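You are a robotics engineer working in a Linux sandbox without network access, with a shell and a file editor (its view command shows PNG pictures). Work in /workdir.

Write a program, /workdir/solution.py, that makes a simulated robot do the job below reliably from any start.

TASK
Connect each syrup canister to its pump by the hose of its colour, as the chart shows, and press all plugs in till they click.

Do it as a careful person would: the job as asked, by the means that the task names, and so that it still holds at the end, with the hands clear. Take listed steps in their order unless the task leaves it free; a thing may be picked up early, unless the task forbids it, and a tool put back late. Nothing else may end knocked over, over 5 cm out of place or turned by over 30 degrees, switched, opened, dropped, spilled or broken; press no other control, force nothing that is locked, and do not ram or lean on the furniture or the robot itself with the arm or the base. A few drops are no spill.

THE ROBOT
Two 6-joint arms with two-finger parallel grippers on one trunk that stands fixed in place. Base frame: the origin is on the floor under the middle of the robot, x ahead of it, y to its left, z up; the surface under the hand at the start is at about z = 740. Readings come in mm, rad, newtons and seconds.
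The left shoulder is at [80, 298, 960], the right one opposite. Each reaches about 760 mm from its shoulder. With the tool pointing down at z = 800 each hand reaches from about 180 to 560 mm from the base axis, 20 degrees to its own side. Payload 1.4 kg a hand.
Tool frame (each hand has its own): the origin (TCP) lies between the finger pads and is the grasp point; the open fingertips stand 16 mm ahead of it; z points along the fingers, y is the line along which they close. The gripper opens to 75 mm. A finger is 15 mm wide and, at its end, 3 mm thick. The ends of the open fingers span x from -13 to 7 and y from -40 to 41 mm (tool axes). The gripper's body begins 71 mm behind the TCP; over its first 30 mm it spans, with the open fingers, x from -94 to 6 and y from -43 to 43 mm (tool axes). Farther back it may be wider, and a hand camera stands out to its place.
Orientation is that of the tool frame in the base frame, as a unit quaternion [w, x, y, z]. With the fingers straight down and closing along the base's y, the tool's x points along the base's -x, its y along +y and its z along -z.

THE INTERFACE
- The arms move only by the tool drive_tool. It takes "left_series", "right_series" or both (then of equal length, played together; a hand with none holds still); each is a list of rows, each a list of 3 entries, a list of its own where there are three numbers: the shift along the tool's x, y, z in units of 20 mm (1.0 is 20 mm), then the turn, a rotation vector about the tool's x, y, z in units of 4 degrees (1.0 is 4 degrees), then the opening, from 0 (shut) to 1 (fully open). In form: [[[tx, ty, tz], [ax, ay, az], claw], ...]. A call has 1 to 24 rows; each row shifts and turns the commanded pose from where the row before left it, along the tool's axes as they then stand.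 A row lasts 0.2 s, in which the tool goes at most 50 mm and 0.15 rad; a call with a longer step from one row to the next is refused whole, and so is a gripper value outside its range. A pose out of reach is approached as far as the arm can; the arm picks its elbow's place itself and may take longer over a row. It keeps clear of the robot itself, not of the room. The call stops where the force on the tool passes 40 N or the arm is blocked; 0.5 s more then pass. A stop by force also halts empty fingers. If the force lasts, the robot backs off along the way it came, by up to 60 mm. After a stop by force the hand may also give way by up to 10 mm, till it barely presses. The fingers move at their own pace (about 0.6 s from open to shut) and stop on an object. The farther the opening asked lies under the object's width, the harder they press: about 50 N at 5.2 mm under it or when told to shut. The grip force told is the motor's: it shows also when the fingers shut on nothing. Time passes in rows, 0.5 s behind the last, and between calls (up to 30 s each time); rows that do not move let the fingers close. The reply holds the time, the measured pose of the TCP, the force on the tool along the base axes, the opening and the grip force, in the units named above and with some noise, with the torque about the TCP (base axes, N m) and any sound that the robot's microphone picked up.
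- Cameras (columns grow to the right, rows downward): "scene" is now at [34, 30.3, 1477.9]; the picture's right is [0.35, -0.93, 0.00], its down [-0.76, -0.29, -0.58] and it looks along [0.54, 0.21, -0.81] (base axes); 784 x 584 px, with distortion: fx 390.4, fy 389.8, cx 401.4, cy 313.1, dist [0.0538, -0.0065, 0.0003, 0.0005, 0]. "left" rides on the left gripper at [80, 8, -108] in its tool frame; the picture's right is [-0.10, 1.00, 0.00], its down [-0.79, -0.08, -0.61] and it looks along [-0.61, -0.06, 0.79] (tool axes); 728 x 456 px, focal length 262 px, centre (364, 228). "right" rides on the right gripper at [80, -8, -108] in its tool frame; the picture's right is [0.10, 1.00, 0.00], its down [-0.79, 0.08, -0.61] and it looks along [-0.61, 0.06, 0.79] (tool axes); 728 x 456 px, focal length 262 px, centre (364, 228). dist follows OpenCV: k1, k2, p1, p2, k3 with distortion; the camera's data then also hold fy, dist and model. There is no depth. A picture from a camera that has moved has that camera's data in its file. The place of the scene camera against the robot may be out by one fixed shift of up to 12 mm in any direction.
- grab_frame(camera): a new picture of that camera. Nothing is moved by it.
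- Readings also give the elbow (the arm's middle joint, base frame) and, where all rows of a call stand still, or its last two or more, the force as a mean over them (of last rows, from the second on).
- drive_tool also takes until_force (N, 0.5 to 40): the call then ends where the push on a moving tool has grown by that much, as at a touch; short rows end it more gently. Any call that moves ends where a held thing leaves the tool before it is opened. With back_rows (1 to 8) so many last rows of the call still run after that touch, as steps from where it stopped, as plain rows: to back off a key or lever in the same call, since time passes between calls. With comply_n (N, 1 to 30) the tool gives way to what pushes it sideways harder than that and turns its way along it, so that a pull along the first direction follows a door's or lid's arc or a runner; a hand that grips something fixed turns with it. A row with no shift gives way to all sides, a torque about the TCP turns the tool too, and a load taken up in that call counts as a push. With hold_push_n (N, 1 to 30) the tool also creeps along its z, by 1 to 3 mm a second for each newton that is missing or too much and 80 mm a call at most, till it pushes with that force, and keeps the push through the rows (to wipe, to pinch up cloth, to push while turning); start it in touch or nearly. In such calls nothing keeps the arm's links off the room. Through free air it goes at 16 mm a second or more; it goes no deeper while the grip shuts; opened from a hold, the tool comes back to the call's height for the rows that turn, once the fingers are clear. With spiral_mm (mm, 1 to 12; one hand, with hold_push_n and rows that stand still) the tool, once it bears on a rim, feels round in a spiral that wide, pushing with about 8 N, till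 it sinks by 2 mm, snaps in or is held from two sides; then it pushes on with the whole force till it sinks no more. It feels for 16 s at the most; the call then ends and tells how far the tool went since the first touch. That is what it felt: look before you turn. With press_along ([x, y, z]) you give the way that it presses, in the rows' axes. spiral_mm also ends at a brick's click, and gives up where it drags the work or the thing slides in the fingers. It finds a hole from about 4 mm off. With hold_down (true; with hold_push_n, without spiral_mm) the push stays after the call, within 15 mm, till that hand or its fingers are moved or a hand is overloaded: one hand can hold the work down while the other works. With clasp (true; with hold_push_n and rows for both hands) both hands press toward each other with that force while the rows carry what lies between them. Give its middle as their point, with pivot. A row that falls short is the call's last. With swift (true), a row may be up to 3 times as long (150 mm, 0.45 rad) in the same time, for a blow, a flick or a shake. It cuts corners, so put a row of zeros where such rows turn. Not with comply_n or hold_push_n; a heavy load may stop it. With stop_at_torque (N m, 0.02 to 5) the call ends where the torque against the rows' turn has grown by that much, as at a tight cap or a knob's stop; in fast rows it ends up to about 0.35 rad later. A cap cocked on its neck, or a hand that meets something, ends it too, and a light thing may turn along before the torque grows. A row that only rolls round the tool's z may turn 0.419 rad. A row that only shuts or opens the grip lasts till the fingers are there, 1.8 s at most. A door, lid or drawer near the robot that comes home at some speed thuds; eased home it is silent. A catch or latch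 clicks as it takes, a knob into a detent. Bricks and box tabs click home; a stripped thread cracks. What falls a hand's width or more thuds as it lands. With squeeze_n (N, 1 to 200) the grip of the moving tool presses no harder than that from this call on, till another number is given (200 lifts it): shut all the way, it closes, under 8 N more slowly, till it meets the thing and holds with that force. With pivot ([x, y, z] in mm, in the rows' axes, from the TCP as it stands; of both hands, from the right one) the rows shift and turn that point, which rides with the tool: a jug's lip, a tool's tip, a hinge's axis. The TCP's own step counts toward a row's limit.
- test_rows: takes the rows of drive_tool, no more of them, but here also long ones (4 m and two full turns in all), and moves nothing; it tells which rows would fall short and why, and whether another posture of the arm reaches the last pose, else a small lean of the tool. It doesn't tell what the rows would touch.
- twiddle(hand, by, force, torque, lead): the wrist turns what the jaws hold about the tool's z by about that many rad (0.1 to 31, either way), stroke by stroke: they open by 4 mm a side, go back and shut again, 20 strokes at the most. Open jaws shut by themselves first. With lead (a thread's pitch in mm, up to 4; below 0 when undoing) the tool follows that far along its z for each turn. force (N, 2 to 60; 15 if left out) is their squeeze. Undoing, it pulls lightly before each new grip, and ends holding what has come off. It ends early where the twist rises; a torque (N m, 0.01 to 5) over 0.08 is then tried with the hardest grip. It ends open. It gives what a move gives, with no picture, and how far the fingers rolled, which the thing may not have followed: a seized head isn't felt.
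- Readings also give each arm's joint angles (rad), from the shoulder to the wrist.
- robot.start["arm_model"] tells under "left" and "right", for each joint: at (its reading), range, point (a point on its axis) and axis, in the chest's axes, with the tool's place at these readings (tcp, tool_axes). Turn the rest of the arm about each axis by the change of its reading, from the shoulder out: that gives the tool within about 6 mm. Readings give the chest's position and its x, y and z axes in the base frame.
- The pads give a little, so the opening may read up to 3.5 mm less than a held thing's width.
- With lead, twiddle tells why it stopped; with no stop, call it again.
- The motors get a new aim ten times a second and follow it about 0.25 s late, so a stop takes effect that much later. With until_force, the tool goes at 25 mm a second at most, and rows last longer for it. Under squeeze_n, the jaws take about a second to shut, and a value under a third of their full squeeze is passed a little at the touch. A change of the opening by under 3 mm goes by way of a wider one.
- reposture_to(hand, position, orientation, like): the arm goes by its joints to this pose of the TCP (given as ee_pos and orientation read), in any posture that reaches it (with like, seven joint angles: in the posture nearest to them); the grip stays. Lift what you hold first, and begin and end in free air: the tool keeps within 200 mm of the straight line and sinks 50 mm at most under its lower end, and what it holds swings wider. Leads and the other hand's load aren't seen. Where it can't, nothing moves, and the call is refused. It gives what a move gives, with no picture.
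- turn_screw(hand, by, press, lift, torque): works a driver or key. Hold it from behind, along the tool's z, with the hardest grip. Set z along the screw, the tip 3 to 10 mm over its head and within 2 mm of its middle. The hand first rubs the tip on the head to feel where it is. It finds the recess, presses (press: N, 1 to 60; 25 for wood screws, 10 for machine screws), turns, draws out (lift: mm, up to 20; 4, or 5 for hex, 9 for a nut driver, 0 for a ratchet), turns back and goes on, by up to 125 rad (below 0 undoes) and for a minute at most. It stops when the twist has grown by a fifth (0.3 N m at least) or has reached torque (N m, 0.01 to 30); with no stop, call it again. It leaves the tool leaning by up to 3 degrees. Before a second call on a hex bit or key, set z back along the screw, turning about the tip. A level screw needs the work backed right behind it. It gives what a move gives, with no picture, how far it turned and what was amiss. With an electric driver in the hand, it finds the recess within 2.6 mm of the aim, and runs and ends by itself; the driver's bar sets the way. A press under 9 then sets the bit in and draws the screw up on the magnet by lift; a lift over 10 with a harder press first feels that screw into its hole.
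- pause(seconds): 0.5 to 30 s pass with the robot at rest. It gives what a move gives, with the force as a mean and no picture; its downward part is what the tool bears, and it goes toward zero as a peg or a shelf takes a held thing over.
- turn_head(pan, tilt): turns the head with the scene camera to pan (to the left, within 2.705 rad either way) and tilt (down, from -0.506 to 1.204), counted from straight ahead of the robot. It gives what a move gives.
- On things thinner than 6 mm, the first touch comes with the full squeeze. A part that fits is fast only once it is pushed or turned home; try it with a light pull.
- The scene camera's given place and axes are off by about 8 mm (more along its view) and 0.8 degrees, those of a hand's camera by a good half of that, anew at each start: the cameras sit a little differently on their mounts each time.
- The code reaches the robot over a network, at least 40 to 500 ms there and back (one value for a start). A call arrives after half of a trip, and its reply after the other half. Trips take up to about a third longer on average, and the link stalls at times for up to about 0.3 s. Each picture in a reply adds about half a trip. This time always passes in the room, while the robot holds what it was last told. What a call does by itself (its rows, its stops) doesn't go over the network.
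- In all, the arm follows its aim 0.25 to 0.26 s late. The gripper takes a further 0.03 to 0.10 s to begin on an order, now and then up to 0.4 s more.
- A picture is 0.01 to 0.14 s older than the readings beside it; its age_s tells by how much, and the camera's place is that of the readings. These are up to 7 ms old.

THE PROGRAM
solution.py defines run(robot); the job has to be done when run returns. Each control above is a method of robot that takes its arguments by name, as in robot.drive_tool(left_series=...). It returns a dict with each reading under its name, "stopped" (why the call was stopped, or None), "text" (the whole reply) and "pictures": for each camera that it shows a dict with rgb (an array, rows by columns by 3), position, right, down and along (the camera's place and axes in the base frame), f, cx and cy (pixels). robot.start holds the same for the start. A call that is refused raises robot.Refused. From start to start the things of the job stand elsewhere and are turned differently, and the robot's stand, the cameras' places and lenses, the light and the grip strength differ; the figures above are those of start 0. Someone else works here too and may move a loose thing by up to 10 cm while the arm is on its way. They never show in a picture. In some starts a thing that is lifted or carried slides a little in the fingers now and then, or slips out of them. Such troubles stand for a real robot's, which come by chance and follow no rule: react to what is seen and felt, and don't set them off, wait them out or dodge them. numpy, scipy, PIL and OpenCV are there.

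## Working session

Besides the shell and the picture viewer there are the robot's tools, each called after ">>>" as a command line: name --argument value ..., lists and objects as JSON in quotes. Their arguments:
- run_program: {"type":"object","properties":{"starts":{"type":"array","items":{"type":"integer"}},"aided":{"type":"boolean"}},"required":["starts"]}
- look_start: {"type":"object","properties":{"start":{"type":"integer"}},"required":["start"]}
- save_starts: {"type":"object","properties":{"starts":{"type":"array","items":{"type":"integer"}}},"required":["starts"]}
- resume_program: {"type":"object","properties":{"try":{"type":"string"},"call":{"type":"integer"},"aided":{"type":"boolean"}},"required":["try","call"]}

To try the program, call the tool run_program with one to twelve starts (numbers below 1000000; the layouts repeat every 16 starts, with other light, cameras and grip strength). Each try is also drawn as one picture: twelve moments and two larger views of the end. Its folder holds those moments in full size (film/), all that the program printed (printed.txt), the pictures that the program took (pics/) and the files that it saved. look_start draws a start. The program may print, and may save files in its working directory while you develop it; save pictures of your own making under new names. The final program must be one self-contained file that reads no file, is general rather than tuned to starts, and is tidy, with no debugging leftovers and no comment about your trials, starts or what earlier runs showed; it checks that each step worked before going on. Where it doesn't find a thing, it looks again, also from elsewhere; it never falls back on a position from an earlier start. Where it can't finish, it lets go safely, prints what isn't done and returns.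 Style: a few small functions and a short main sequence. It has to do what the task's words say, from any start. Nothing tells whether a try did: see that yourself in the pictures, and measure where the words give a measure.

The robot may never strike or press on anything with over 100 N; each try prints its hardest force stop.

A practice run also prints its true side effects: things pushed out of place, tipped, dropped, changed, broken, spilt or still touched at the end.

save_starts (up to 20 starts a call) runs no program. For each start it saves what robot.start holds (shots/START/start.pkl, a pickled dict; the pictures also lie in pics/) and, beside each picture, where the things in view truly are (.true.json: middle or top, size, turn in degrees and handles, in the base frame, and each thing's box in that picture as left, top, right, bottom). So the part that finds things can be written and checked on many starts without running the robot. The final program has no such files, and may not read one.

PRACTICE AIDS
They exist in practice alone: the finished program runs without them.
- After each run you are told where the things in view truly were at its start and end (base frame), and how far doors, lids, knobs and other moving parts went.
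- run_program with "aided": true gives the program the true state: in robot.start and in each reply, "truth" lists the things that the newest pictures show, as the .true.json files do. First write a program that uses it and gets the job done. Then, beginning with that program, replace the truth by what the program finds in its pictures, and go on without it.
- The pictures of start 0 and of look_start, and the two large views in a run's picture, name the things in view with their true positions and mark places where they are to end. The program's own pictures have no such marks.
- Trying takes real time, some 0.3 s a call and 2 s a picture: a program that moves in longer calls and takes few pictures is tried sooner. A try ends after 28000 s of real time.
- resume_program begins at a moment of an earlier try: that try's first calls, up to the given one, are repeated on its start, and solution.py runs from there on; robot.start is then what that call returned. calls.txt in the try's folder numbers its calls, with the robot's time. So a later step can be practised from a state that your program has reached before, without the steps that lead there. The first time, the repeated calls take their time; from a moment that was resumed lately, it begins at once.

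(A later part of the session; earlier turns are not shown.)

```bash
cd /workdir; ls dev; wc -l dev/s[0-9]_*.py; cat dev/mk.sh; cat dev/s1_geometry.py dev/s2_calibration.py
```

```text
ba.py
ba2.py
bak1
bak2
cal.pkl
cal1.py
cal2.py
cal3.py
colstat.py
dev_log.py
ev.py
ex1.py
ex2.py
ex3.py
ex4.py
ex5.py
ex6.py
ex7.py
ex_common.py
kin.py
kin2.py
m.py
mk.sh
mont.py
p.py
s1_geometry.py
s2_calibration.py
s3_vision.py
s4_planning.py
s5_arm.py
s6_job.py
show.sh
t_cal.py
t_cal2.py
t_cal3.py
t_cal4.py
t_chart0.py
t_chart1.py
t_chart2.py
t_dbg.py
t_dep.py
t_err.py
t_fun.py
t_held.py
t_job.py
t_land.py
t_notes.py
t_out.py
t_ov.py
t_plan.py
t_pro.py
t_scene.py
t_shape.py
t_sp.py
t_tri.py
t_und.py
t_vis.py
  188 dev/s1_geometry.py
  253 dev/s2_calibration.py
  309 dev/s3_vision.py
  346 dev/s4_planning.py
  134 dev/s5_arm.py
  534 dev/s6_job.py
 1764 total
#!/bin/bash
# mk.sh dev|final [sed-expr]: concatenates the modules, drops local imports; final also drops #dev lines
python3 - "$@" <<'PY'
import sys,re,glob
mode=sys.argv[1]; out=''
files=sorted(glob.glob('/workdir/dev/s[0-9]_*.py'))+(['/workdir/dev/dev_log.py'] if mode=='dev' else [])
for f in files:
    t=re.sub(r'^from \w+ import \*\n\n?','',open(f).read(),flags=re.M)
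    if mode=='final': t=re.sub(r'^.*#dev\n','',t,flags=re.M)
    out+=t.rstrip('\n')+'\n\n\n'
out=out.rstrip('\n')+'\n'
for extra in sys.argv[2:]: out+=extra+'\n'
open('/workdir/solution.py','w').write(out)
PY
"""Connects six syrup canisters to their pumps with the coloured hoses that the chart names.

Lengths are in mm and angles in rad. Poses are 4 x 4 matrices in the base frame.
"""
import functools
import itertools
from collections import namedtuple

import cv2
import numpy as np
from scipy.optimize import least_squares, linear_sum_assignment
from scipy.spatial.transform import Rotation

SIDES = ("left", "right")
UP = np.array([0.0, 0.0, 1.0])

# The doser, in its own frame: the origin lies on its top amid the pump sockets, x away from the robot.
ROW = 56.0 * (2.5 - np.arange(6))
MARKS = np.array([[x, y, z] for x, z in ((0, 0), (90.8, 63.7), (-50, -33.7)) for y in ROW])
MARK_NORMALS = np.array([UP] * 12 + [[-1, 0, 0]] * 6)
DOSER_HEIGHT = 60.0
NOMINAL_TABLE = 740.0

# A plug, along its axis from its middle.
PLUG_BACK, GRIP_BACK, GRIP_FRONT, PIN_TIP = -21.5, -14.5, 7.5, 20.5
GRIP_RADIUS, PIN_RADIUS, HOSE_RADIUS = 6.2, 2.8, 2.5
PIN_LENGTH = PIN_TIP - GRIP_FRONT

STIFFNESS = np.array([80.0, 80, 80, 10, 10, 10])  # of the joints, in N m per rad


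class Trouble(Exception):
    """A step did not work."""


# ---------------------------------------------------------------- geometry

def unit(v):
    return np.asarray(v, float) / np.linalg.norm(v)


def turn(vector):
    return cv2.Rodrigues(np.asarray(vector, float))[0]


def turn_vector(R):
    return Rotation.from_matrix(R).as_rotvec()


def heading(angle):
    return np.array([np.cos(angle), np.sin(angle), 0.0])


def pose(R, p):
    T = np.eye(4)
    T[:3, :3], T[:3, 3] = R, p
    return T


def pose_from_axes(axes, p):
    return pose(Rotation.from_matrix(np.column_stack(axes)).as_matrix(), p)


def frame(z, x, p):
    """The pose at p with its z axis along z and its x axis as near to x as can be."""
    z = unit(z)
    x = unit(x - z * np.dot(x, z))
    return pose(np.column_stack([x, np.cross(z, x), z]), p)


def shifted(T, by):
    return pose(T[:3, :3], T[:3, 3] + by)


def invert(T):
    return pose(T[:3, :3].T, -T[:3, :3].T @ T[:3, 3])


def apply(T, points):
    return np.asarray(points, float) @ T[:3, :3].T + T[:3, 3]


def gap(A, B):
    """The distance and the angle between two poses."""
    cosine = (np.trace(A[:3, :3].T @ B[:3, :3]) - 1) / 2
    return np.linalg.norm(A[:3, 3] - B[:3, 3]), np.arccos(np.clip(cosine, -1, 1))


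class Linkage:
    """The kinematics of one arm."""

    def __init__(self, start, side):
        model, joints = start["arm_model"][side], [0, 1, 3, 4, 5, 6]
        chest = np.array(start["chest position"])
        self.q0 = np.array(model["at"])[joints]
        self.low, self.high = np.array(model["range"])[joints].T
        self.points = np.array(model["point"])[joints] + chest
        self.axes = np.array([unit(a) for a in np.array(model["axis"])[joints]])
        self.tool0 = pose_from_axes(model["tool_axes"], model["tcp"] + chest)
        T, P, A = self.chain(np.array([0, 0, 1, 1, 1, 0]) * np.pi / 2)
        self.sign = A[0, 2].round()
        self.base = np.array([P[0, 0], P[0, 1], P[1, 2]])
        self.shoulder, self.upper = P[1, 0] - P[0, 0], P[2, 2] - P[1, 2]
        self.fore, self.link = (P[3] - P[2])[[0, 2]], P[3, 2] - P[4, 2]
        self.wrist = apply(invert(T), [P[5, 0], P[5, 1], P[4, 2]])

    def chain(self, q):
        """The tool's pose, a point on each joint's axis, and these axes."""
        R, p, points, axes = np.eye(3), np.zeros(3), [], []
        for point, axis, angle in zip(self.points, self.axes, q - self.q0):
            points.append(R @ point + p)
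            axes.append(R @ axis)
            R = R @ turn(axis * angle)
            p = points[-1] - R @ point
        return pose(R, p) @ self.tool0, np.array(points), np.array(axes)

    def tool(self, q):
        return self.chain(q)[0]

    def jacobian(self, q, point):
        """How a point in the tool's frame moves with each joint."""
        T, P, A = self.chain(q)
        return np.cross(A, apply(T, point) - P).T

    def solve(self, T):
        """The joint angles of a tool pose, elbow up, or None if it is too far."""
        W = apply(T, self.wrist) - self.base
        azimuth = np.arctan2(W[1], W[0])
        R = turn(-azimuth * UP) @ T[:3, :3]
        lean, pitch = np.arcsin(np.clip(R[1, 2], -1, 1)), np.arctan2(-R[0, 2], -R[2, 2])
        x = (turn([0, pitch, 0]) @ turn([lean, 0, 0])).T @ R[:, 0]
        out = np.hypot(W[0], W[1]) - self.shoulder + self.link * np.sin(pitch)
        rise, fore = W[2] + self.link * np.cos(pitch), np.hypot(*self.fore)
        cosine = (out ** 2 + rise ** 2 - self.upper ** 2 - fore ** 2) / (2 * self.upper * fore)
        if abs(cosine) > 1:
            return None
        bend = np.arccos(cosine)
        q2 = np.arctan2(out, rise) - np.arctan2(fore * np.sin(bend), self.upper + fore * np.cos(bend))
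        q3 = bend + np.arctan2(self.fore[1], self.fore[0])
        return np.array([self.sign * azimuth, q2, q3, pitch + np.pi - q2 - q3,
                         np.pi / 2 - self.sign * lean, -self.sign * np.arctan2(-x[1], -x[0])])

    def key(self, q):
        """A posture as the TCP's place, the sum of the three pitch joints and the last two angles."""
        return np.r_[self.tool(q)[:3, 3], q[1:4].sum(), q[4:]]

    def key_for(self, T):
        """The key that comes nearest to a tool pose, even if that is out of reach."""
        wrist = apply(T, self.wrist)
        q = self.solve(shifted(T, self.base + 300 * unit((wrist - self.base) * [1, 1, 0]) - wrist))
        return np.r_[T[:3, 3], q[1:4].sum(), np.clip(q[4:], self.low[4:] + 0.15, self.high[4:] - 0.15)]

    def reach(self, q, key):
        """The posture of a key, sought from q on, or None. The wrist pitches only as far as it can, and a place that
        is too far is drawn in."""
        q, point = np.r_[q[:4], key[4:]], key[:3]
        for _ in range(20):
            pitch = key[3] - q[1] - q[2]
            q[3] = np.clip(pitch, self.low[3] + 0.05, self.high[3] - 0.05)
            T, P, A = self.chain(q)
            if q[2] < 0.62:
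                point = point - 10 * unit((point - self.base) * [1, 1, 0])
            elif np.linalg.norm(point - T[:3, 3]) < 1:
                return q
            J = np.cross(A, T[:3, 3] - P).T
            step = np.linalg.lstsq(J[:, :3] - np.outer(J[:, 3], [0, 1, 1]) * (q[3] == pitch), point - T[:3, 3], rcond=None)[0]
            q[:3] += step / max(1, abs(step).max() / 0.3)
            q[2] = max(q[2], 0.6)
        return None

    def margin(self, q):
        """How far the joints stay from their limits and from a straight elbow."""
        return -1.0 if q is None else min((q - self.low).min(), (self.high - q).min(), q[2] - 0.5)

    def give(self, q, held, force):
        """How far the soft joints yield when a held plug presses along its pin. Beyond 9 N it also pushes ahead, which
        relieves the wrist."""
        push = (self.tool(q) @ held)[:3, :3] @ [max(0, force - 9), 0, force]
        return self.jacobian(q, apply(held, PIN_TIP * UP)).T @ push / 1000 / STIFFNESS

    def weight(self, q):
        """A rough figure for the torque of the arm's weight on each joint, in N m."""
        T, P, A = self.chain(q)
        wrist = apply(T, self.wrist)
        centres = np.array([(P[1] + P[2]) / 2, (P[2] + P[3]) / 2, (P[3] + wrist) / 2, wrist, apply(T, [-38, 0, -90])])
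        carried = np.triu(np.ones((6, 6)))[:, 1:] * [1.2, 0.9, 0.45, 0.4, 0.8]
        moment = carried @ centres - carried.sum(1)[:, None] * P
        return (np.cross(moment, -0.00981 * UP) * A).sum(1)
from s1_geometry import *

# ---------------------------------------------------------------- cameras and their calibration

class Shot:
    """A picture without distortion. Its camera truly stands at T, and is read to stand at read."""

    def __init__(self, camera, picture, play=0.0):
        self.camera, self.play = camera, play
        self.rgb, self.f = np.ascontiguousarray(picture["rgb"]), picture["f"]
        self.centre = np.array([picture["cx"], picture["cy"]])
        if "dist" in picture:
            K = np.array([[self.f, 0, self.centre[0]], [0, self.f, self.centre[1]], [0, 0, 1]])
            lens = K * [1, picture["fy"] / self.f, 1]
            self.rgb = cv2.undistort(self.rgb, lens, np.array(picture["dist"], float), None, K)
        self.read = pose_from_axes([picture[k] for k in ("right", "down", "along")], picture["position"])
        self.T = self.read
        self.marks, self.pixels = [], np.zeros((0, 2))
        self.colours = None

    def project(self, points, T=None):
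        Q = apply(invert(self.T if T is None else T), points)
        return Q[..., :2] / np.maximum(Q[..., 2:], 1) * self.f + self.centre

    def rays(self, pixels):
        """The lines of sight, scaled to a depth of 1 mm."""
        flat = (np.asarray(pixels) - self.centre) / self.f
        return flat @ self.T[:3, :2].T + self.T[:3, 2]

    def depth_at(self, pixels, z):
        """The depth at which the lines of sight come down to the height z."""
        return (self.T[2, 3] - z) / np.maximum(-self.rays(pixels)[..., 2], 1e-6)

    def on_plane(self, pixels, z):
        return self.T[:3, 3] + self.rays(pixels) * self.depth_at(pixels, z)[..., None]

    def sample(self, points):
        """The picture's colours at a grid of points."""
        return cv2.remap(self.rgb, self.project(points).astype(np.float32), None, cv2.INTER_LINEAR)

    def inside(self, pixels, border=4):
        return np.all((pixels > border) & (pixels < np.array(self.rgb.shape[1::-1]) - border), axis=-1)

    def sensitivity(self, points, T):
        """How the pixels of points change as the camera at T shifts and turns about the base axes."""
        arms = points - T[:3, 3]
        Q = arms @ T[:3, :3]
        rows = (T[:3, :2].T - (Q[:, :2] / Q[:, 2:])[:, :, None] * T[:3, 2]) * (self.f / Q[:, 2])[:, None, None]
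        return np.concatenate([-rows, np.cross(rows, arms[:, None])], axis=2)


def nudged(T, twist):
    return pose(turn(twist[3:]) @ T[:3, :3], T[:3, 3] + twist[:3])


def dark_spots(rgb):
    """The middles of small dark patches on a light ground."""
    grey = cv2.GaussianBlur(rgb.astype(np.float32).mean(2), (0, 0), 0.6)
    ground = cv2.morphologyEx(grey, cv2.MORPH_CLOSE, cv2.getStructuringElement(cv2.MORPH_ELLIPSE, (27, 27)))
    dark = 1 - grey / np.maximum(ground, 1)
    count, labels, stats, _ = cv2.connectedComponentsWithStats(((dark > 0.35) & (ground > 70)).astype(np.uint8))
    spots = [[-1e4, -1e4]]
    for i, (x, y, w, h, area) in enumerate(stats):
        if 3 <= area <= 600 and area >= 0.5 * w * h and max(w, h) <= 34 and min(x, y) >= 3:
            window = np.s_[y - 2:y + h + 2, x - 2:x + w + 2]
            patch = cv2.dilate((labels[window] == i).astype(np.uint8), np.ones((3, 3)))
            m = cv2.moments(np.clip(dark[window] - 0.15, 0, 1) * patch)
            spots.append([x - 2 + m["m10"] / m["m00"], y - 2 + m["m01"] / m["m00"]])
    return np.array(spots)


def distances(a, b):
    return np.linalg.norm(a[:, None] - b[None], axis=-1)


def find_doser(shot):
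    """The doser's rough pose from its two rows of sockets in a scene picture."""
    spots = dark_spots(shot.rgb)
    places = shot.on_plane(spots, NOMINAL_TABLE + DOSER_HEIGHT)
    best, found = 6.5, None
    for a, b in zip(*np.nonzero(abs(distances(places, places) - 56) < 4)):
        along = places[a] - places[b]
        R = turn(np.arctan2(-along[0], along[1]) * UP)
        for mark in MARKS[:5] if along[1] > 40 else []:
            T = pose(R, places[a] - R @ mark)
            score = np.exp(-(distances(shot.project(apply(T, MARKS[:12])), spots).min(1) / 3) ** 2).sum()
            if score > best:
                best, found = score, T
    if found is None:
        raise Trouble("the doser is not seen")
    return found


def fingertip_pixels(shots, expected):
    """Where the tips of the open fingers show; they are dark in all pictures of their hand."""
    brightest = np.sort([s.rgb.mean(2) for s in shots], axis=0)[-2].astype(np.float32)
    tips = []
    for u, v in expected.astype(int):
        window = cv2.resize(brightest[v - 30:v + 30, u - 30:u + 30], None, fx=4, fy=4)
        dark = window < (np.percentile(window, 5) + np.percentile(window, 80)) / 2
        _, labels, stats, _ = cv2.connectedComponentsWithStats(dark.astype(np.uint8))
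        rows, columns = np.nonzero(labels == 1 + stats[1:, 4].argmax())
        top = rows < rows.min() + 10
        tips.append(np.array([columns[top].mean() - 1.5, rows[top].mean() - 1.5]) / 4 + [u - 30, v - 30])
    return np.array(tips)


class Calibration:
    """Fits the doser's pose, the errors of the joints and those of the camera mounts to all pictures."""

    MOUNT = {"scene": slice(4, 10), "left": slice(10, 16), "right": slice(28, 34)}
    OFFSET = {"left": slice(16, 22), "right": slice(34, 40)}
    SAG = {"left": slice(22, 28), "right": slice(40, 46)}
    SHAKE = np.diag([0.3] * 3 + [0.001] * 3) ** 2
    PIXEL = 0.2
    FINGERTIPS = np.array([[5.0, -39.0, 15.0], [5.0, 39.0, 15.0]])

    def __init__(self, start):
        self.linkage = {s: Linkage(start, s) for s in SIDES}
        self.mount = {s: invert(self.linkage[s].tool0) @ Shot(s, start["pictures"][s]).read for s in SIDES}
        arm = np.r_[np.zeros(12), np.radians([0, 0.04, 0.14, 0.25, 0.5, 0])]
        arm_spread = np.r_[3, 3, 7, [0.008] * 3, [0.03] * 6, np.radians([0.01, 0.04, 0.08, 0.2, 0.4, 0.3])]
        self.prior = np.r_[1e3, 0, NOMINAL_TABLE + DOSER_HEIGHT, np.zeros(7), arm, arm]
        self.spread = np.r_[25, 25, 5, 0.05, 10, 10, 15, [0.014] * 3, arm_spread, arm_spread]
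        self.x, self.covariance = self.prior.copy(), np.diag(self.spread ** 2)
        self.shots, self.fingertips, self.covered = [], {}, []

    def begin(self, doser):
        self.x[:4] = self.prior[:4] = np.r_[doser[:3, 3], turn_vector(doser[:3, :3])[2]]

    @property
    def doser(self):
        return pose(turn(self.x[3] * UP), self.x[:3])

    @property
    def table(self):
        return self.x[2] - DOSER_HEIGHT

    def joint_error(self, side, q, play=0.0):
        """What the joints truly have more than they read."""
        weight = self.linkage[side].weight(q)
        slack = np.radians([0, 0, 0, 0.09, 0.13, 0]) * np.tanh(weight / 0.1) + np.r_[play, np.zeros(5)]
        return self.x[self.OFFSET[side]] + self.x[self.SAG[side]] * weight + slack

    def mounted(self, camera, T):
        error = self.x[self.MOUNT[camera]]
        return T @ pose(turn(error[3:]), error[:3])

    def camera(self, name, read, play=0.0):
        """A camera's true pose, and how it moves against the doser with each fitted figure."""
        G = np.zeros((6, len(self.x)))
        if name == "scene":
            T = self.mounted(name, read)
        else:
            linkage = self.linkage[name]
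            q = linkage.solve(read @ invert(self.mount[name]))
            tool, P, A = linkage.chain(q + self.joint_error(name, q, play))
            T = self.mounted(name, tool @ self.mount[name])
            G[:, self.OFFSET[name]] = np.vstack([np.cross(A, T[:3, 3] - P).T, A.T])
            G[:, self.SAG[name]] = G[:, self.OFFSET[name]] * linkage.weight(q)
        G[:, self.MOUNT[name]] = np.kron(np.eye(2), T[:3, :3])
        G[:3, :3], G[:, 3] = -np.eye(3), -np.r_[np.cross(UP, T[:3, 3] - self.x[:3]), UP]
        return T, G

    def facing(self, T):
        """The uncovered marks that a camera at T faces."""
        sight = T[:3, 3] - apply(self.doser, MARKS)
        length = np.linalg.norm(sight, axis=1)
        steep = (sight * (MARK_NORMALS @ self.doser[:3, :3].T)).sum(1) > 0.17 * length
        return np.setdiff1d(np.nonzero(steep & (sight @ T[:3, 2] < -0.45 * length))[0], self.covered)

    def match(self, shot):
        """Tells which dark spot is which mark: each likely pair is grown by the next likeliest, and the best set wins."""
        T, G = self.camera(shot.camera, shot.read, shot.play)
        marks, spots = self.facing(T), dark_spots(shot.rgb)
        points, prior = apply(self.doser, MARKS[marks]), G @ self.covariance @ G.T + 4 * self.SHAKE

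        def surprise(twist, C):
            J = shot.sensitivity(points, nudged(T, twist))
            miss = spots[None] - shot.project(points, nudged(T, twist))[:, None]
            S = J @ C @ J.transpose(0, 2, 1) + 0.25 * np.eye(2)
            return np.einsum("msi,mij,msj->ms", miss, np.linalg.inv(S), miss), np.log(np.linalg.det(S))[:, None], J, miss

        def grow(pair):
            mine, theirs, twist, score = [], [], np.zeros(6), 0.0
            far, loose, J, miss = first
            while not mine or (far[pair] + loose[pair[0], 0] < 12 and pair[0] not in mine and pair[1] not in theirs):
                score += 12 - far[pair] - loose[pair[0], 0]
                mine, theirs = mine + [pair[0]], theirs + [pair[1]]
                H = J[mine].reshape(-1, 6)
                C = np.linalg.inv(np.linalg.inv(prior) + H.T @ H / 0.25)
                twist = C @ H.T @ (miss[mine, theirs].ravel() + H @ twist) / 0.25
                far, loose, J, miss = surprise(twist, C)
                far[mine], far[:, theirs] = np.inf, np.inf
                pair = np.unravel_index((far + loose).argmin(), far.shape)
            return score, mine, theirs

        if len(marks):
            first = surprise(np.zeros(6), prior)
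            seeds = sorted(map(tuple, np.argwhere(first[0] < 16)), key=lambda pair: first[0][pair])[:80]
            _, mine, theirs = max(map(grow, seeds), default=(0, [], []))
            shot.marks, shot.pixels = marks[mine], spots[theirs]

    def misfit(self, shot, T):
        """The covariance, the sensitivity and the residuals of a picture's marks; stray marks weigh less."""
        points = apply(self.doser, MARKS[shot.marks])
        J, e = shot.sensitivity(points, T).reshape(-1, 6), (shot.pixels - shot.project(points, T)).ravel()
        stray = e - J @ np.linalg.solve(J.T @ J + np.diag([1e-3] * 3 + [20] * 3), J.T @ e)
        return J @ self.SHAKE @ J.T + np.diag(self.PIXEL ** 2 + stray ** 2), J, e

    def refit(self, rounds=3):
        for _ in range(rounds):
            H = np.diag(self.spread ** -2)
            g = H @ (self.prior - self.x)
            for shot in self.shots:
                T, G = self.camera(shot.camera, shot.read, shot.play)
                S, J, e = self.misfit(shot, T)
                W = np.linalg.solve(S, J @ G).T
                H, g = H + W @ J @ G, g + W @ e
            for side, (shot, pixels) in self.fingertips.items():
                T, part = self.mounted(side, self.mount[side]), self.MOUNT[side]
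                J = shot.sensitivity(self.FINGERTIPS, T).reshape(-1, 6) @ np.kron(np.eye(2), T[:3, :3]) / 0.5
                H[part, part] += J.T @ J
                g[part] += J.T @ (pixels - shot.project(self.FINGERTIPS, T)).ravel() / 0.5
            self.covariance = np.linalg.inv(H)
            self.x += self.covariance @ g

    def place(self, shot):
        """Sets a picture's true pose and gives the shift that its own marks add to the model."""
        T, _ = self.camera(shot.camera, shot.read, shot.play)
        shot.T = T
        if len(shot.marks):
            S, J, e = self.misfit(shot, T)
            shot.T = nudged(T, self.SHAKE @ J.T @ np.linalg.solve(S, e))
        shot.correction = shot.T @ invert(T)

    def learn(self, shot):
        """Adds a picture. A camera's first one must show both ends of the row, so that no socket is mistaken."""
        self.match(shot)
        known = any(s.camera == shot.camera for s in self.shots)
        good = len(shot.marks) >= 3 if known else len(shot.marks) >= 8 and {0, 5} <= {m % 6 for m in shot.marks}
        if good:
            self.shots.append(shot)
            self.refit(2)
        elif not known:
            shot.marks = []
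        self.place(shot)
        return good

    def learn_fingertips(self, side, shots):
        expected = shots[0].project(self.FINGERTIPS, self.mount[side])
        self.fingertips[side] = shots[0], fingertip_pixels(shots, expected)
        self.refit()
```

```bash
cd /workdir; cat dev/s3_vision.py
```

```text
from s2_calibration import *

# ---------------------------------------------------------------- hoses and plugs in pictures

# Each colour's range of hue in degrees, and the saturation at which a pixel is half covered by it.
HUES = {"red": (345, 374, 0.42), "orange": (14, 36, 0.47), "yellow": (36, 62, 0.45),
        "green": (85, 165, 0.24), "blue": (198, 242, 0.24), "purple": (250, 325, 0.22)}

# Boxes in the doser's frame, as their lowest and highest corners.
HOUSING = np.array([[-51, -172, -60], [36, 172, 0]])
CANISTERS = np.array([[64, -166, -60], [117, 166, 64]])
RACK = np.array([[36, -195, -60], [135, 195, -45]])

Plug = namedtuple("Plug", "centre pin quality")


def sight_hits(shot, pixels, doser, box):
    """The depth at which each line of sight enters a box of the doser, or infinity."""
    origin, rays = apply(invert(doser), shot.T[:3, 3]), shot.rays(pixels) @ doser[:3, :3] + 1e-9
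    ends = (box[:, None] - origin) / rays
    entry = np.maximum(ends.min(0).max(1), 0)
    return np.where(entry < ends.max(0).min(1), entry, np.inf)


def colour_cover(rgb):
    """For each colour, how much of each pixel it covers."""
    hue, saturation, value = cv2.split(cv2.cvtColor(rgb.astype(np.float32), cv2.COLOR_RGB2HSV))
    vivid = np.clip((saturation * value - 12) / 10, 0, 1)
    return {colour: np.clip((saturation - half) / 0.25 + 0.5, 0, 1) * vivid * ((hue - low) % 360 < high - low)
            for colour, (low, high, half) in HUES.items()}


def sort_colours(shot, doser, table_outline, bars):
    """Notes where a picture shows hoses, and where it cannot tell: on dark parts and on other coloured things."""
    shot.colours, shot.unclear = colour_cover(shot.rgb), shot.rgb.max(2) < 75
    for colour, cover in shot.colours.items():
        rows, columns = np.nonzero(cover)
        pixels = np.c_[columns, rows]
        spots = shot.on_plane(pixels, doser[2, 3] - DOSER_HEIGHT)
        other = (room_on_table(table_outline, spots) < -60) | (sight_hits(shot, pixels, doser, bars) < np.inf)
        for box in (CANISTERS, HOUSING - [[0, 0, 0], [0, 0, 1]])[:2 if colour == "blue" else 1]:
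            other |= sight_hits(shot, pixels, doser, box + [[-2], [2]]) < np.inf
        shot.unclear[rows, columns] |= other | (cover[rows, columns] > 0.3)
        cover[rows[other], columns[other]] = 0


def find_table(shot, doser):
    """The table top's edges, as rows (a, b, c) with a x + b y + c the distance inward."""
    x, y = np.mgrid[0:1000:5, -1200:1200:5]
    top = shot.sample(np.stack([x, y, np.full(x.shape, doser[2, 3] - DOSER_HEIGHT)], -1)) + 1.0
    ahead = (abs(x - doser[0, 3] + 100) < 30) & (abs(y - doser[1, 3]) < 150)
    ratio = top / np.median(top[ahead], axis=0)
    alike = (ratio.min(2) > 0.55) & (np.ptp(ratio, axis=2) < 0.09)
    _, labels = cv2.connectedComponents(cv2.morphologyEx(alike.astype(np.uint8), cv2.MORPH_OPEN, np.ones((3, 3))))
    parts = [k for k in np.unique(labels[(abs(x - doser[0, 3] + 20) < 90) & (abs(y - doser[1, 3]) < 400)]) if k]
    surface = np.isin(labels, parts)
    corners = cv2.convexHull(np.c_[x[surface], y[surface]].astype(np.int32))
    corners = cv2.approxPolyDP(corners, 8, True)[:, 0].astype(float)
    inward = np.array([unit(d) for d in np.roll(corners, -1, 0) - corners]) @ [[0, 1], [-1, 0]]
    return np.c_[inward, -(inward * corners).sum(1)]


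def room_on_table(outline, points):
    return (np.asarray(points)[..., :2] @ outline[:, :2].T + outline[:, 2]).min(-1)


RING = np.array([[np.cos(a), np.sin(a)] for a in np.arange(24) * np.pi / 12])
PLUG_SHAPES = [[(GRIP_FRONT, GRIP_RADIUS), (GRIP_BACK, GRIP_RADIUS), (PLUG_BACK, 3.0)],
               [(PLUG_BACK, HOSE_RADIUS), (PLUG_BACK - 6, HOSE_RADIUS)],
               [(GRIP_FRONT, PIN_RADIUS), (PIN_TIP, PIN_RADIUS)]]


def beyond_outline(shot, centre, pin, pixels):
    """How many pixels each pixel lies outside the coloured part of a plug and the start of its hose."""
    sight = centre + GRIP_FRONT * pin - shot.T[:3, 3]
    across = unit(np.cross(pin, sight))
    ring = RING @ [across, np.cross(pin, across)]
    side = unit(np.diff(shot.project([centre, centre + across]), axis=0)[0])
    normals = RING @ [side, [-side[1], side[0]]]
    reach = normals @ pixels.T
    grip, hose, steel = ((reach - (normals @ shot.project(np.vstack([centre + s * pin + r * ring for s, r in shape])).T)
                          .max(1, keepdims=True)).max(0) for shape in PLUG_SHAPES)
    return np.maximum(np.minimum(grip, hose), -steel if sight @ pin < 0 else -np.inf)


def pin_direction(yaw, dip):
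    return heading(yaw) * np.cos(dip) - UP * np.sin(dip)


def resting_height(dip):
    """How high a plug's middle is when it touches the table with its pin dipped so far."""
    return max(s * np.sin(dip) + r * abs(np.cos(dip))
               for s, r in ((PIN_TIP, PIN_RADIUS), (GRIP_FRONT, 6.5), (GRIP_BACK, 6.5)))


class Patch:
    """The pixels of a picture round a plug."""

    def __init__(self, shot, colour, centre):
        self.shot, self.scale = shot, shot.f / max((centre - shot.T[:3, 3]) @ shot.T[:3, 2], 40)
        size = 36 * self.scale * np.linalg.norm(shot.rays(shot.project(centre)))
        self.step = int(size / 28) + 1
        offsets = np.arange(-int(size), int(size) + 1, self.step)
        grid = np.stack(np.meshgrid(offsets, offsets), -1).reshape(-1, 2)
        pixels = (shot.project(centre).astype(int) + grid)[np.hypot(*grid.T) < size]
        pixels = pixels[shot.inside(pixels, 1)]
        at = pixels[:, 1], pixels[:, 0]
        own, unclear, rgb = shot.colours[colour][at], shot.unclear[at], shot.rgb[at].astype(float)
        core, ground = own > 0.7 * own.max(initial=0.1), (own == 0) & ~unclear
        telling = (own > 0.1) | ~unclear
        if core.sum() > 3 and ground.sum() > 3:
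            parts = np.linalg.lstsq(np.c_[np.median(rgb[core], 0), np.median(rgb[ground], 0)], rgb.T, rcond=None)[0]
            own = np.clip((parts[0] / np.maximum(parts.sum(0), 0.1) - 0.5) * 1.5 + 0.5, 0, 1)
        self.pixels, self.cover = pixels[telling], own[telling]

    def outside(self, centre, pin, slip=(0, 0, 0)):
        return beyond_outline(self.shot, centre, pin, self.pixels + np.array(slip[:2]) * self.scale) - slip[2] * self.scale

    def misfit(self, *plug):
        return 0.5 - 0.5 * np.tanh(self.outside(*plug) / (0.7 + 0.3 * self.step)) - self.cover

    def quality(self, *plug):
        """1 where the colour fills the plug's outline and nothing near it, 0 or less where they differ."""
        outside = self.outside(*plug)
        area = 380 * (self.scale / self.step) ** 2
        wrong = (self.misfit(*plug)[outside < 6 * self.scale] ** 2).sum()
        return (self.cover[outside < 0].sum() - wrong) / max((outside < 0).sum(), 0.6 * area)


def fit_plug(shots, colour, guess, table):
    """The plug's pose that best explains its outline in the pictures, resting on the table if they allow that."""
    patches = [Patch(s, colour, guess.centre) for s in shots]
    slips = np.array([[4, 4, 0.8] if s.camera == "scene" and len(shots) > 1 else [0.4, 0.4, 0.4] for s in shots])

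    def residuals(x):
        pin, own = pin_direction(*x[3:5]), x[5:].reshape(-1, 3)
        lift = (x[2] - table - resting_height(x[4])) / 0.5
        rest = lift if len(shots) == 1 else np.sign(lift) * np.sqrt(8 * np.log1p(lift ** 2 / 8))
        lean = np.sign(x[4]) * np.sqrt(2 * np.log1p((x[4] / 0.08) ** 2)) + min(x[4], 0) / 0.1
        return np.concatenate([p.misfit(x[:3], pin, s) for p, s in zip(patches, own)] + [(own / slips).ravel(), [rest, lean]])

    x = np.r_[guess.centre, np.arctan2(guess.pin[1], guess.pin[0]), -np.arcsin(guess.pin[2]), np.zeros(slips.size)]
    x = least_squares(residuals, x, x_scale=np.r_[1, 1, 1, 0.08, 0.08, slips.ravel()], max_nfev=25, ftol=1e-4).x
    pin = pin_direction(*x[3:5])
    return Plug(x[:3], pin, np.mean([p.quality(x[:3], pin, s) for p, s in zip(patches, x[5:].reshape(-1, 3))]))


def triangulate(shots, plugs):
    """The plug that looks in each of two pictures as the plug found there does."""
    eyes = [shot.T[:3, 3] for shot in shots]
    sights = [unit(plug.centre - eye) for plug, eye in zip(plugs, eyes)]
    across = [np.eye(3) - np.outer(sight, sight) for sight in sights]
    centre = np.linalg.solve(sum(across) + 0.01 * np.eye(3), sum(A @ eye for A, eye in zip(across, eyes)) + 0.01 * plugs[1].centre)
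    pin = np.cross(*(unit(np.cross(sight, plug.pin)) for sight, plug in zip(sights, plugs)))
    return Plug(centre, unit(pin * np.sign(pin @ across[1] @ plugs[1].pin) + 0.05 * plugs[1].pin), 0)


def thick_spots(shot, colour, doser):
    """The pixels at which a hose of this colour is as thick as a plug, each with the height of what lies behind it."""
    mask = cv2.resize(shot.colours[colour], None, fx=2, fy=2) > 0.45
    radius = cv2.distanceTransform(mask.astype(np.uint8), cv2.DIST_L2, 5) / 2
    rows, columns = np.nonzero((radius > 1) & (radius >= cv2.dilate(radius, np.ones((5, 5)))))
    pixels = np.c_[columns, rows] / 2 - 0.25
    depths = np.minimum(shot.depth_at(pixels, doser[2, 3] - DOSER_HEIGHT + 7),
                        sight_hits(shot, pixels, doser, HOUSING + [[0, 0, 0], [0, 0, 7]]))
    grounds, size = shot.T[2, 3] + depths * shot.rays(pixels)[:, 2] - 7, radius[rows, columns] * depths / shot.f
    found = []
    for i in np.argsort(abs(size - 7)):
        if 4.0 < size[i] < 12 and all(np.linalg.norm(pixels[i] - p) > 2.5 * radius[rows[i], columns[i]] for p, _ in found):
            found.append((pixels[i], grounds[i]))
    return found


def guess_plug(shot, colour, pixel, table):
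    """The best fit in one picture of a plug that shows at this pixel."""
    patch, guesses = Patch(shot, colour, shot.on_plane(pixel, table + 10)), []
    for dip in (0, 0.8):
        middle = shot.on_plane(pixel, table + resting_height(dip) + 3.5 * np.sin(dip))
        pins = [pin_direction(yaw, dip) for yaw in np.arange(16) * np.pi / 8]
        costs = [(patch.misfit(middle + 3.5 * pin, pin) ** 2).sum() for pin in pins]
        pin = pins[np.argmin(costs)]
        guesses.append((min(costs) * (1 + dip / 4), Plug(middle + 3.5 * pin, pin, 0)))
    plug = fit_plug([shot], colour, min(guesses, key=lambda g: g[0])[1], table)
    other = fit_plug([shot], colour, flipped(plug, table), table)
    return max(plug, other, key=lambda p: p.quality)


def flipped(plug, table):
    pin = unit(plug.pin * [-1, -1, 0])
    return Plug(np.r_[(plug.centre - 5 * plug.pin + 5 * pin)[:2], table + 6.5], pin, 0)


def find_plugs(shot, colour, doser, sockets, near=None):
    """The plugs of a colour in a picture, best first, but for those that stand in these sockets."""
    spots = thick_spots(shot, colour, doser)
    for number in sockets:
        standing = apply(doser, MARKS[number] + np.outer(np.linspace(3, 30, 10), UP))
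        reach = 9 * shot.f / np.linalg.norm(standing[0] - shot.T[:3, 3])
        spots = [s for s in spots if distances(shot.project(standing), s[0][None]).min() > reach]
    if near is not None:
        spots.sort(key=lambda s: np.linalg.norm(shot.on_plane(s[0], s[1] + 7) - near))
    plugs = []
    for plug in sorted((guess_plug(shot, colour, *spot) for spot in spots[:5]), key=lambda p: -p.quality):
        if plug.quality > 0.45 and all(np.linalg.norm(plug.centre - p.centre) > 20 for p in plugs):
            plugs.append(plug)
    return plugs


def protrusion(shot, colour, place):
    """How much farther along its pin a held plug sticks out than it would at a place: its colour ends there."""
    pin, eye, along = place[:3, 2], shot.T[:3, 3] - place[:3, 3], np.arange(-8, 12, 0.25)
    line = place[:3, 3] + GRIP_RADIUS * unit(eye - pin * (eye @ pin)) + np.outer(GRIP_FRONT + along, pin)
    score = np.cumsum(colour_cover(shot.sample(line[None]))[colour][0] - 0.5)
    return along[score.argmax()] if 0 < score.max() > score[-1] else 0.0


def lies_under(shot, colour):
    """Whether another hose crosses over this one, and so parts its colour in the picture."""
    _, labels, stats, _ = cv2.connectedComponentsWithStats((shot.colours[colour] > 0.35).astype(np.uint8))
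    disc = cv2.getStructuringElement(cv2.MORPH_ELLIPSE, (13, 13))
    near = sum(cv2.dilate((labels == k).astype(np.uint8), disc) for k in np.nonzero(stats[:, 4] > 35)[0][1:])
    return any(((near > 1) & (cover > 0.5)).any() for other, cover in shot.colours.items() if other != colour)


def stands_in(shot, colour, socket, spots):
    """Whether a plug may stand in a socket: it does not if the dark hole shows with none of its colour over it."""
    cover = colour_cover(shot.sample(socket + np.outer(np.linspace(4, 20, 9), UP)[None]))[colour]
    return cover.mean() > 0.4 or np.linalg.norm(spots - shot.project(socket), axis=1).min() > 1.5


# ---------------------------------------------------------------- the chart

CHART_LEAN, BAR_HEIGHTS = np.radians(29), 135.5 - 26.6 * np.arange(6)
LID_NAMES, PUMP_DIGITS = MARKS[6:12] - [14.7, 0, 0], MARKS[:6] - [31, 0, 0]
FLAT = np.array([[0, -1, 0], [-1, 0, 0], [0, 0, -1]])  # the axes of print on the doser's top: along, down and into it


def find_bars(shot, sheet):
    """For each colour, how well a bar of it shows on a sheet, and the pixel at its middle."""
    x, y = np.meshgrid(np.arange(-270, 271, 1.5), np.arange(-170, 171, 1.5))
    points, bars = apply(sheet, np.stack([x, y, 0 * x], -1)), {}
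    for colour, cover in colour_cover(shot.sample(points)).items():
        cover = cv2.GaussianBlur(cover.astype(np.float32), (0, 0), 6, sigmaY=1)
        fill = 2 * cv2.blur(cover, (97, 15)) - 2.2 * cv2.blur(cover, (113, 29))
        bars[colour] = fill.max(), shot.project(points.reshape(-1, 3)[fill.argmax()])
    return bars


def chart_rows(shot, doser):
    """The frame of each colour's row on the chart, from the top: amid its bar, with x along it and y down the sheet."""
    sheets = [doser @ pose(turn(yaw * UP) @ turn([0, CHART_LEAN - np.pi / 2, 0]) @ FLAT, [283, 0, BAR_HEIGHTS.mean()])
              for yaw in np.radians(np.arange(-20, 21))]
    sheet, bars = max(((s, find_bars(shot, s)) for s in sheets), key=lambda o: sum(fill for fill, _ in o[1].values()))
    if min(fill for fill, _ in bars.values()) < 0.3:
        raise Trouble("the chart's coloured bars are not all seen")
    order = sorted(bars, key=lambda colour: -unit(shot.rays(bars[colour][1]))[2])
    return {c: pose(sheet[:3, :3], shot.on_plane(bars[c][1], doser[2, 3] + z)) for c, z in zip(order, BAR_HEIGHTS)}


def chart_box(rows, doser, low, high, margin):
    """The box in the doser's frame round a rectangle of the sheet, which is counted from the lowest bar."""
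    corners = apply(invert(doser) @ list(rows.values())[-1], [[x, y, 0] for x in (low[0], high[0]) for y in (low[1], high[1])])
    return np.array([corners.min(0) - margin, corners.max(0) + margin])


def lettering(shot, T, size, scale=(1, 1)):
    """The dark print round the origin of a frame, in a picture of that size whose pixels are scale mm wide and high."""
    x, y = np.meshgrid(*((np.arange(n) - n / 2) * step for n, step in zip(size, scale)))
    grey = cv2.GaussianBlur(shot.sample(apply(T, np.stack([x, y, 0 * x], -1))).mean(2).astype(np.float32), (0, 0), 0.8)
    ink = 1 - grey / np.maximum(cv2.morphologyEx(grey, cv2.MORPH_CLOSE, np.ones((15, 15))), 1)
    return np.maximum(ink - np.percentile(ink, 15, axis=1, keepdims=True) - 0.02, 0).astype(np.float32)


def likeness(a, b):
    """How well two letterings agree, in outline and in their strokes, where they agree best."""
    def strokes(ink):
        ink = np.pad(ink, ((6, 6), (20, 20)))
        return ink - 0.8 * cv2.GaussianBlur(ink, (0, 0), 4)

    wide = np.pad(strokes(a), ((6, 6), (50, 50)))
    others = [strokes(cv2.resize(b, None, fx=stretch, fy=1)) for stretch in (0.96, 0.98, 1, 1.02, 1.04)]
    return max(cv2.matchTemplate(wide, other, cv2.TM_CCORR).max() / (np.linalg.norm(wide) * np.linalg.norm(other) + 1e-9) for other in others)


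def pair_up(scores):
    """The column that goes with each row, and by how much every other pairing falls behind."""
    def best(barred=None):
        table = scores.copy()
        if barred:
            table[barred] = -1e3
        pairs = linear_sum_assignment(table, maximize=True)
        return table[pairs].sum(), pairs[1]

    total, columns = best()
    return columns, total - max(best(pair)[0] for pair in enumerate(columns))


def compare_digits(shot, rows, doser):
    """How like each row's pump number is to the number before each pump socket."""
    printed = [lettering(shot, doser @ pose(FLAT, p), (40, 28), (0.9, 0.9)) for p in PUMP_DIGITS]
    listed = [lettering(shot, T @ pose(np.eye(3), [116, 0, 0]), (44, 28)) for T in rows.values()]
    return np.array([[likeness(a, b) for b in printed] for a in listed])


def compare_names(shot, rows, doser, close_up, lids):
    """How like each row's syrup is to the name on each of these lids."""
    printed = [lettering(close_up, doser @ pose(FLAT, p), (150, 26), (0.233, 0.34)) for p in LID_NAMES[lids]]
    listed = [lettering(shot, T @ pose(np.eye(3), [-162, 0, 0]), (152, 26)) for T in rows.values()]
    return np.array([[likeness(a, b) for b in printed] for a in listed])
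```

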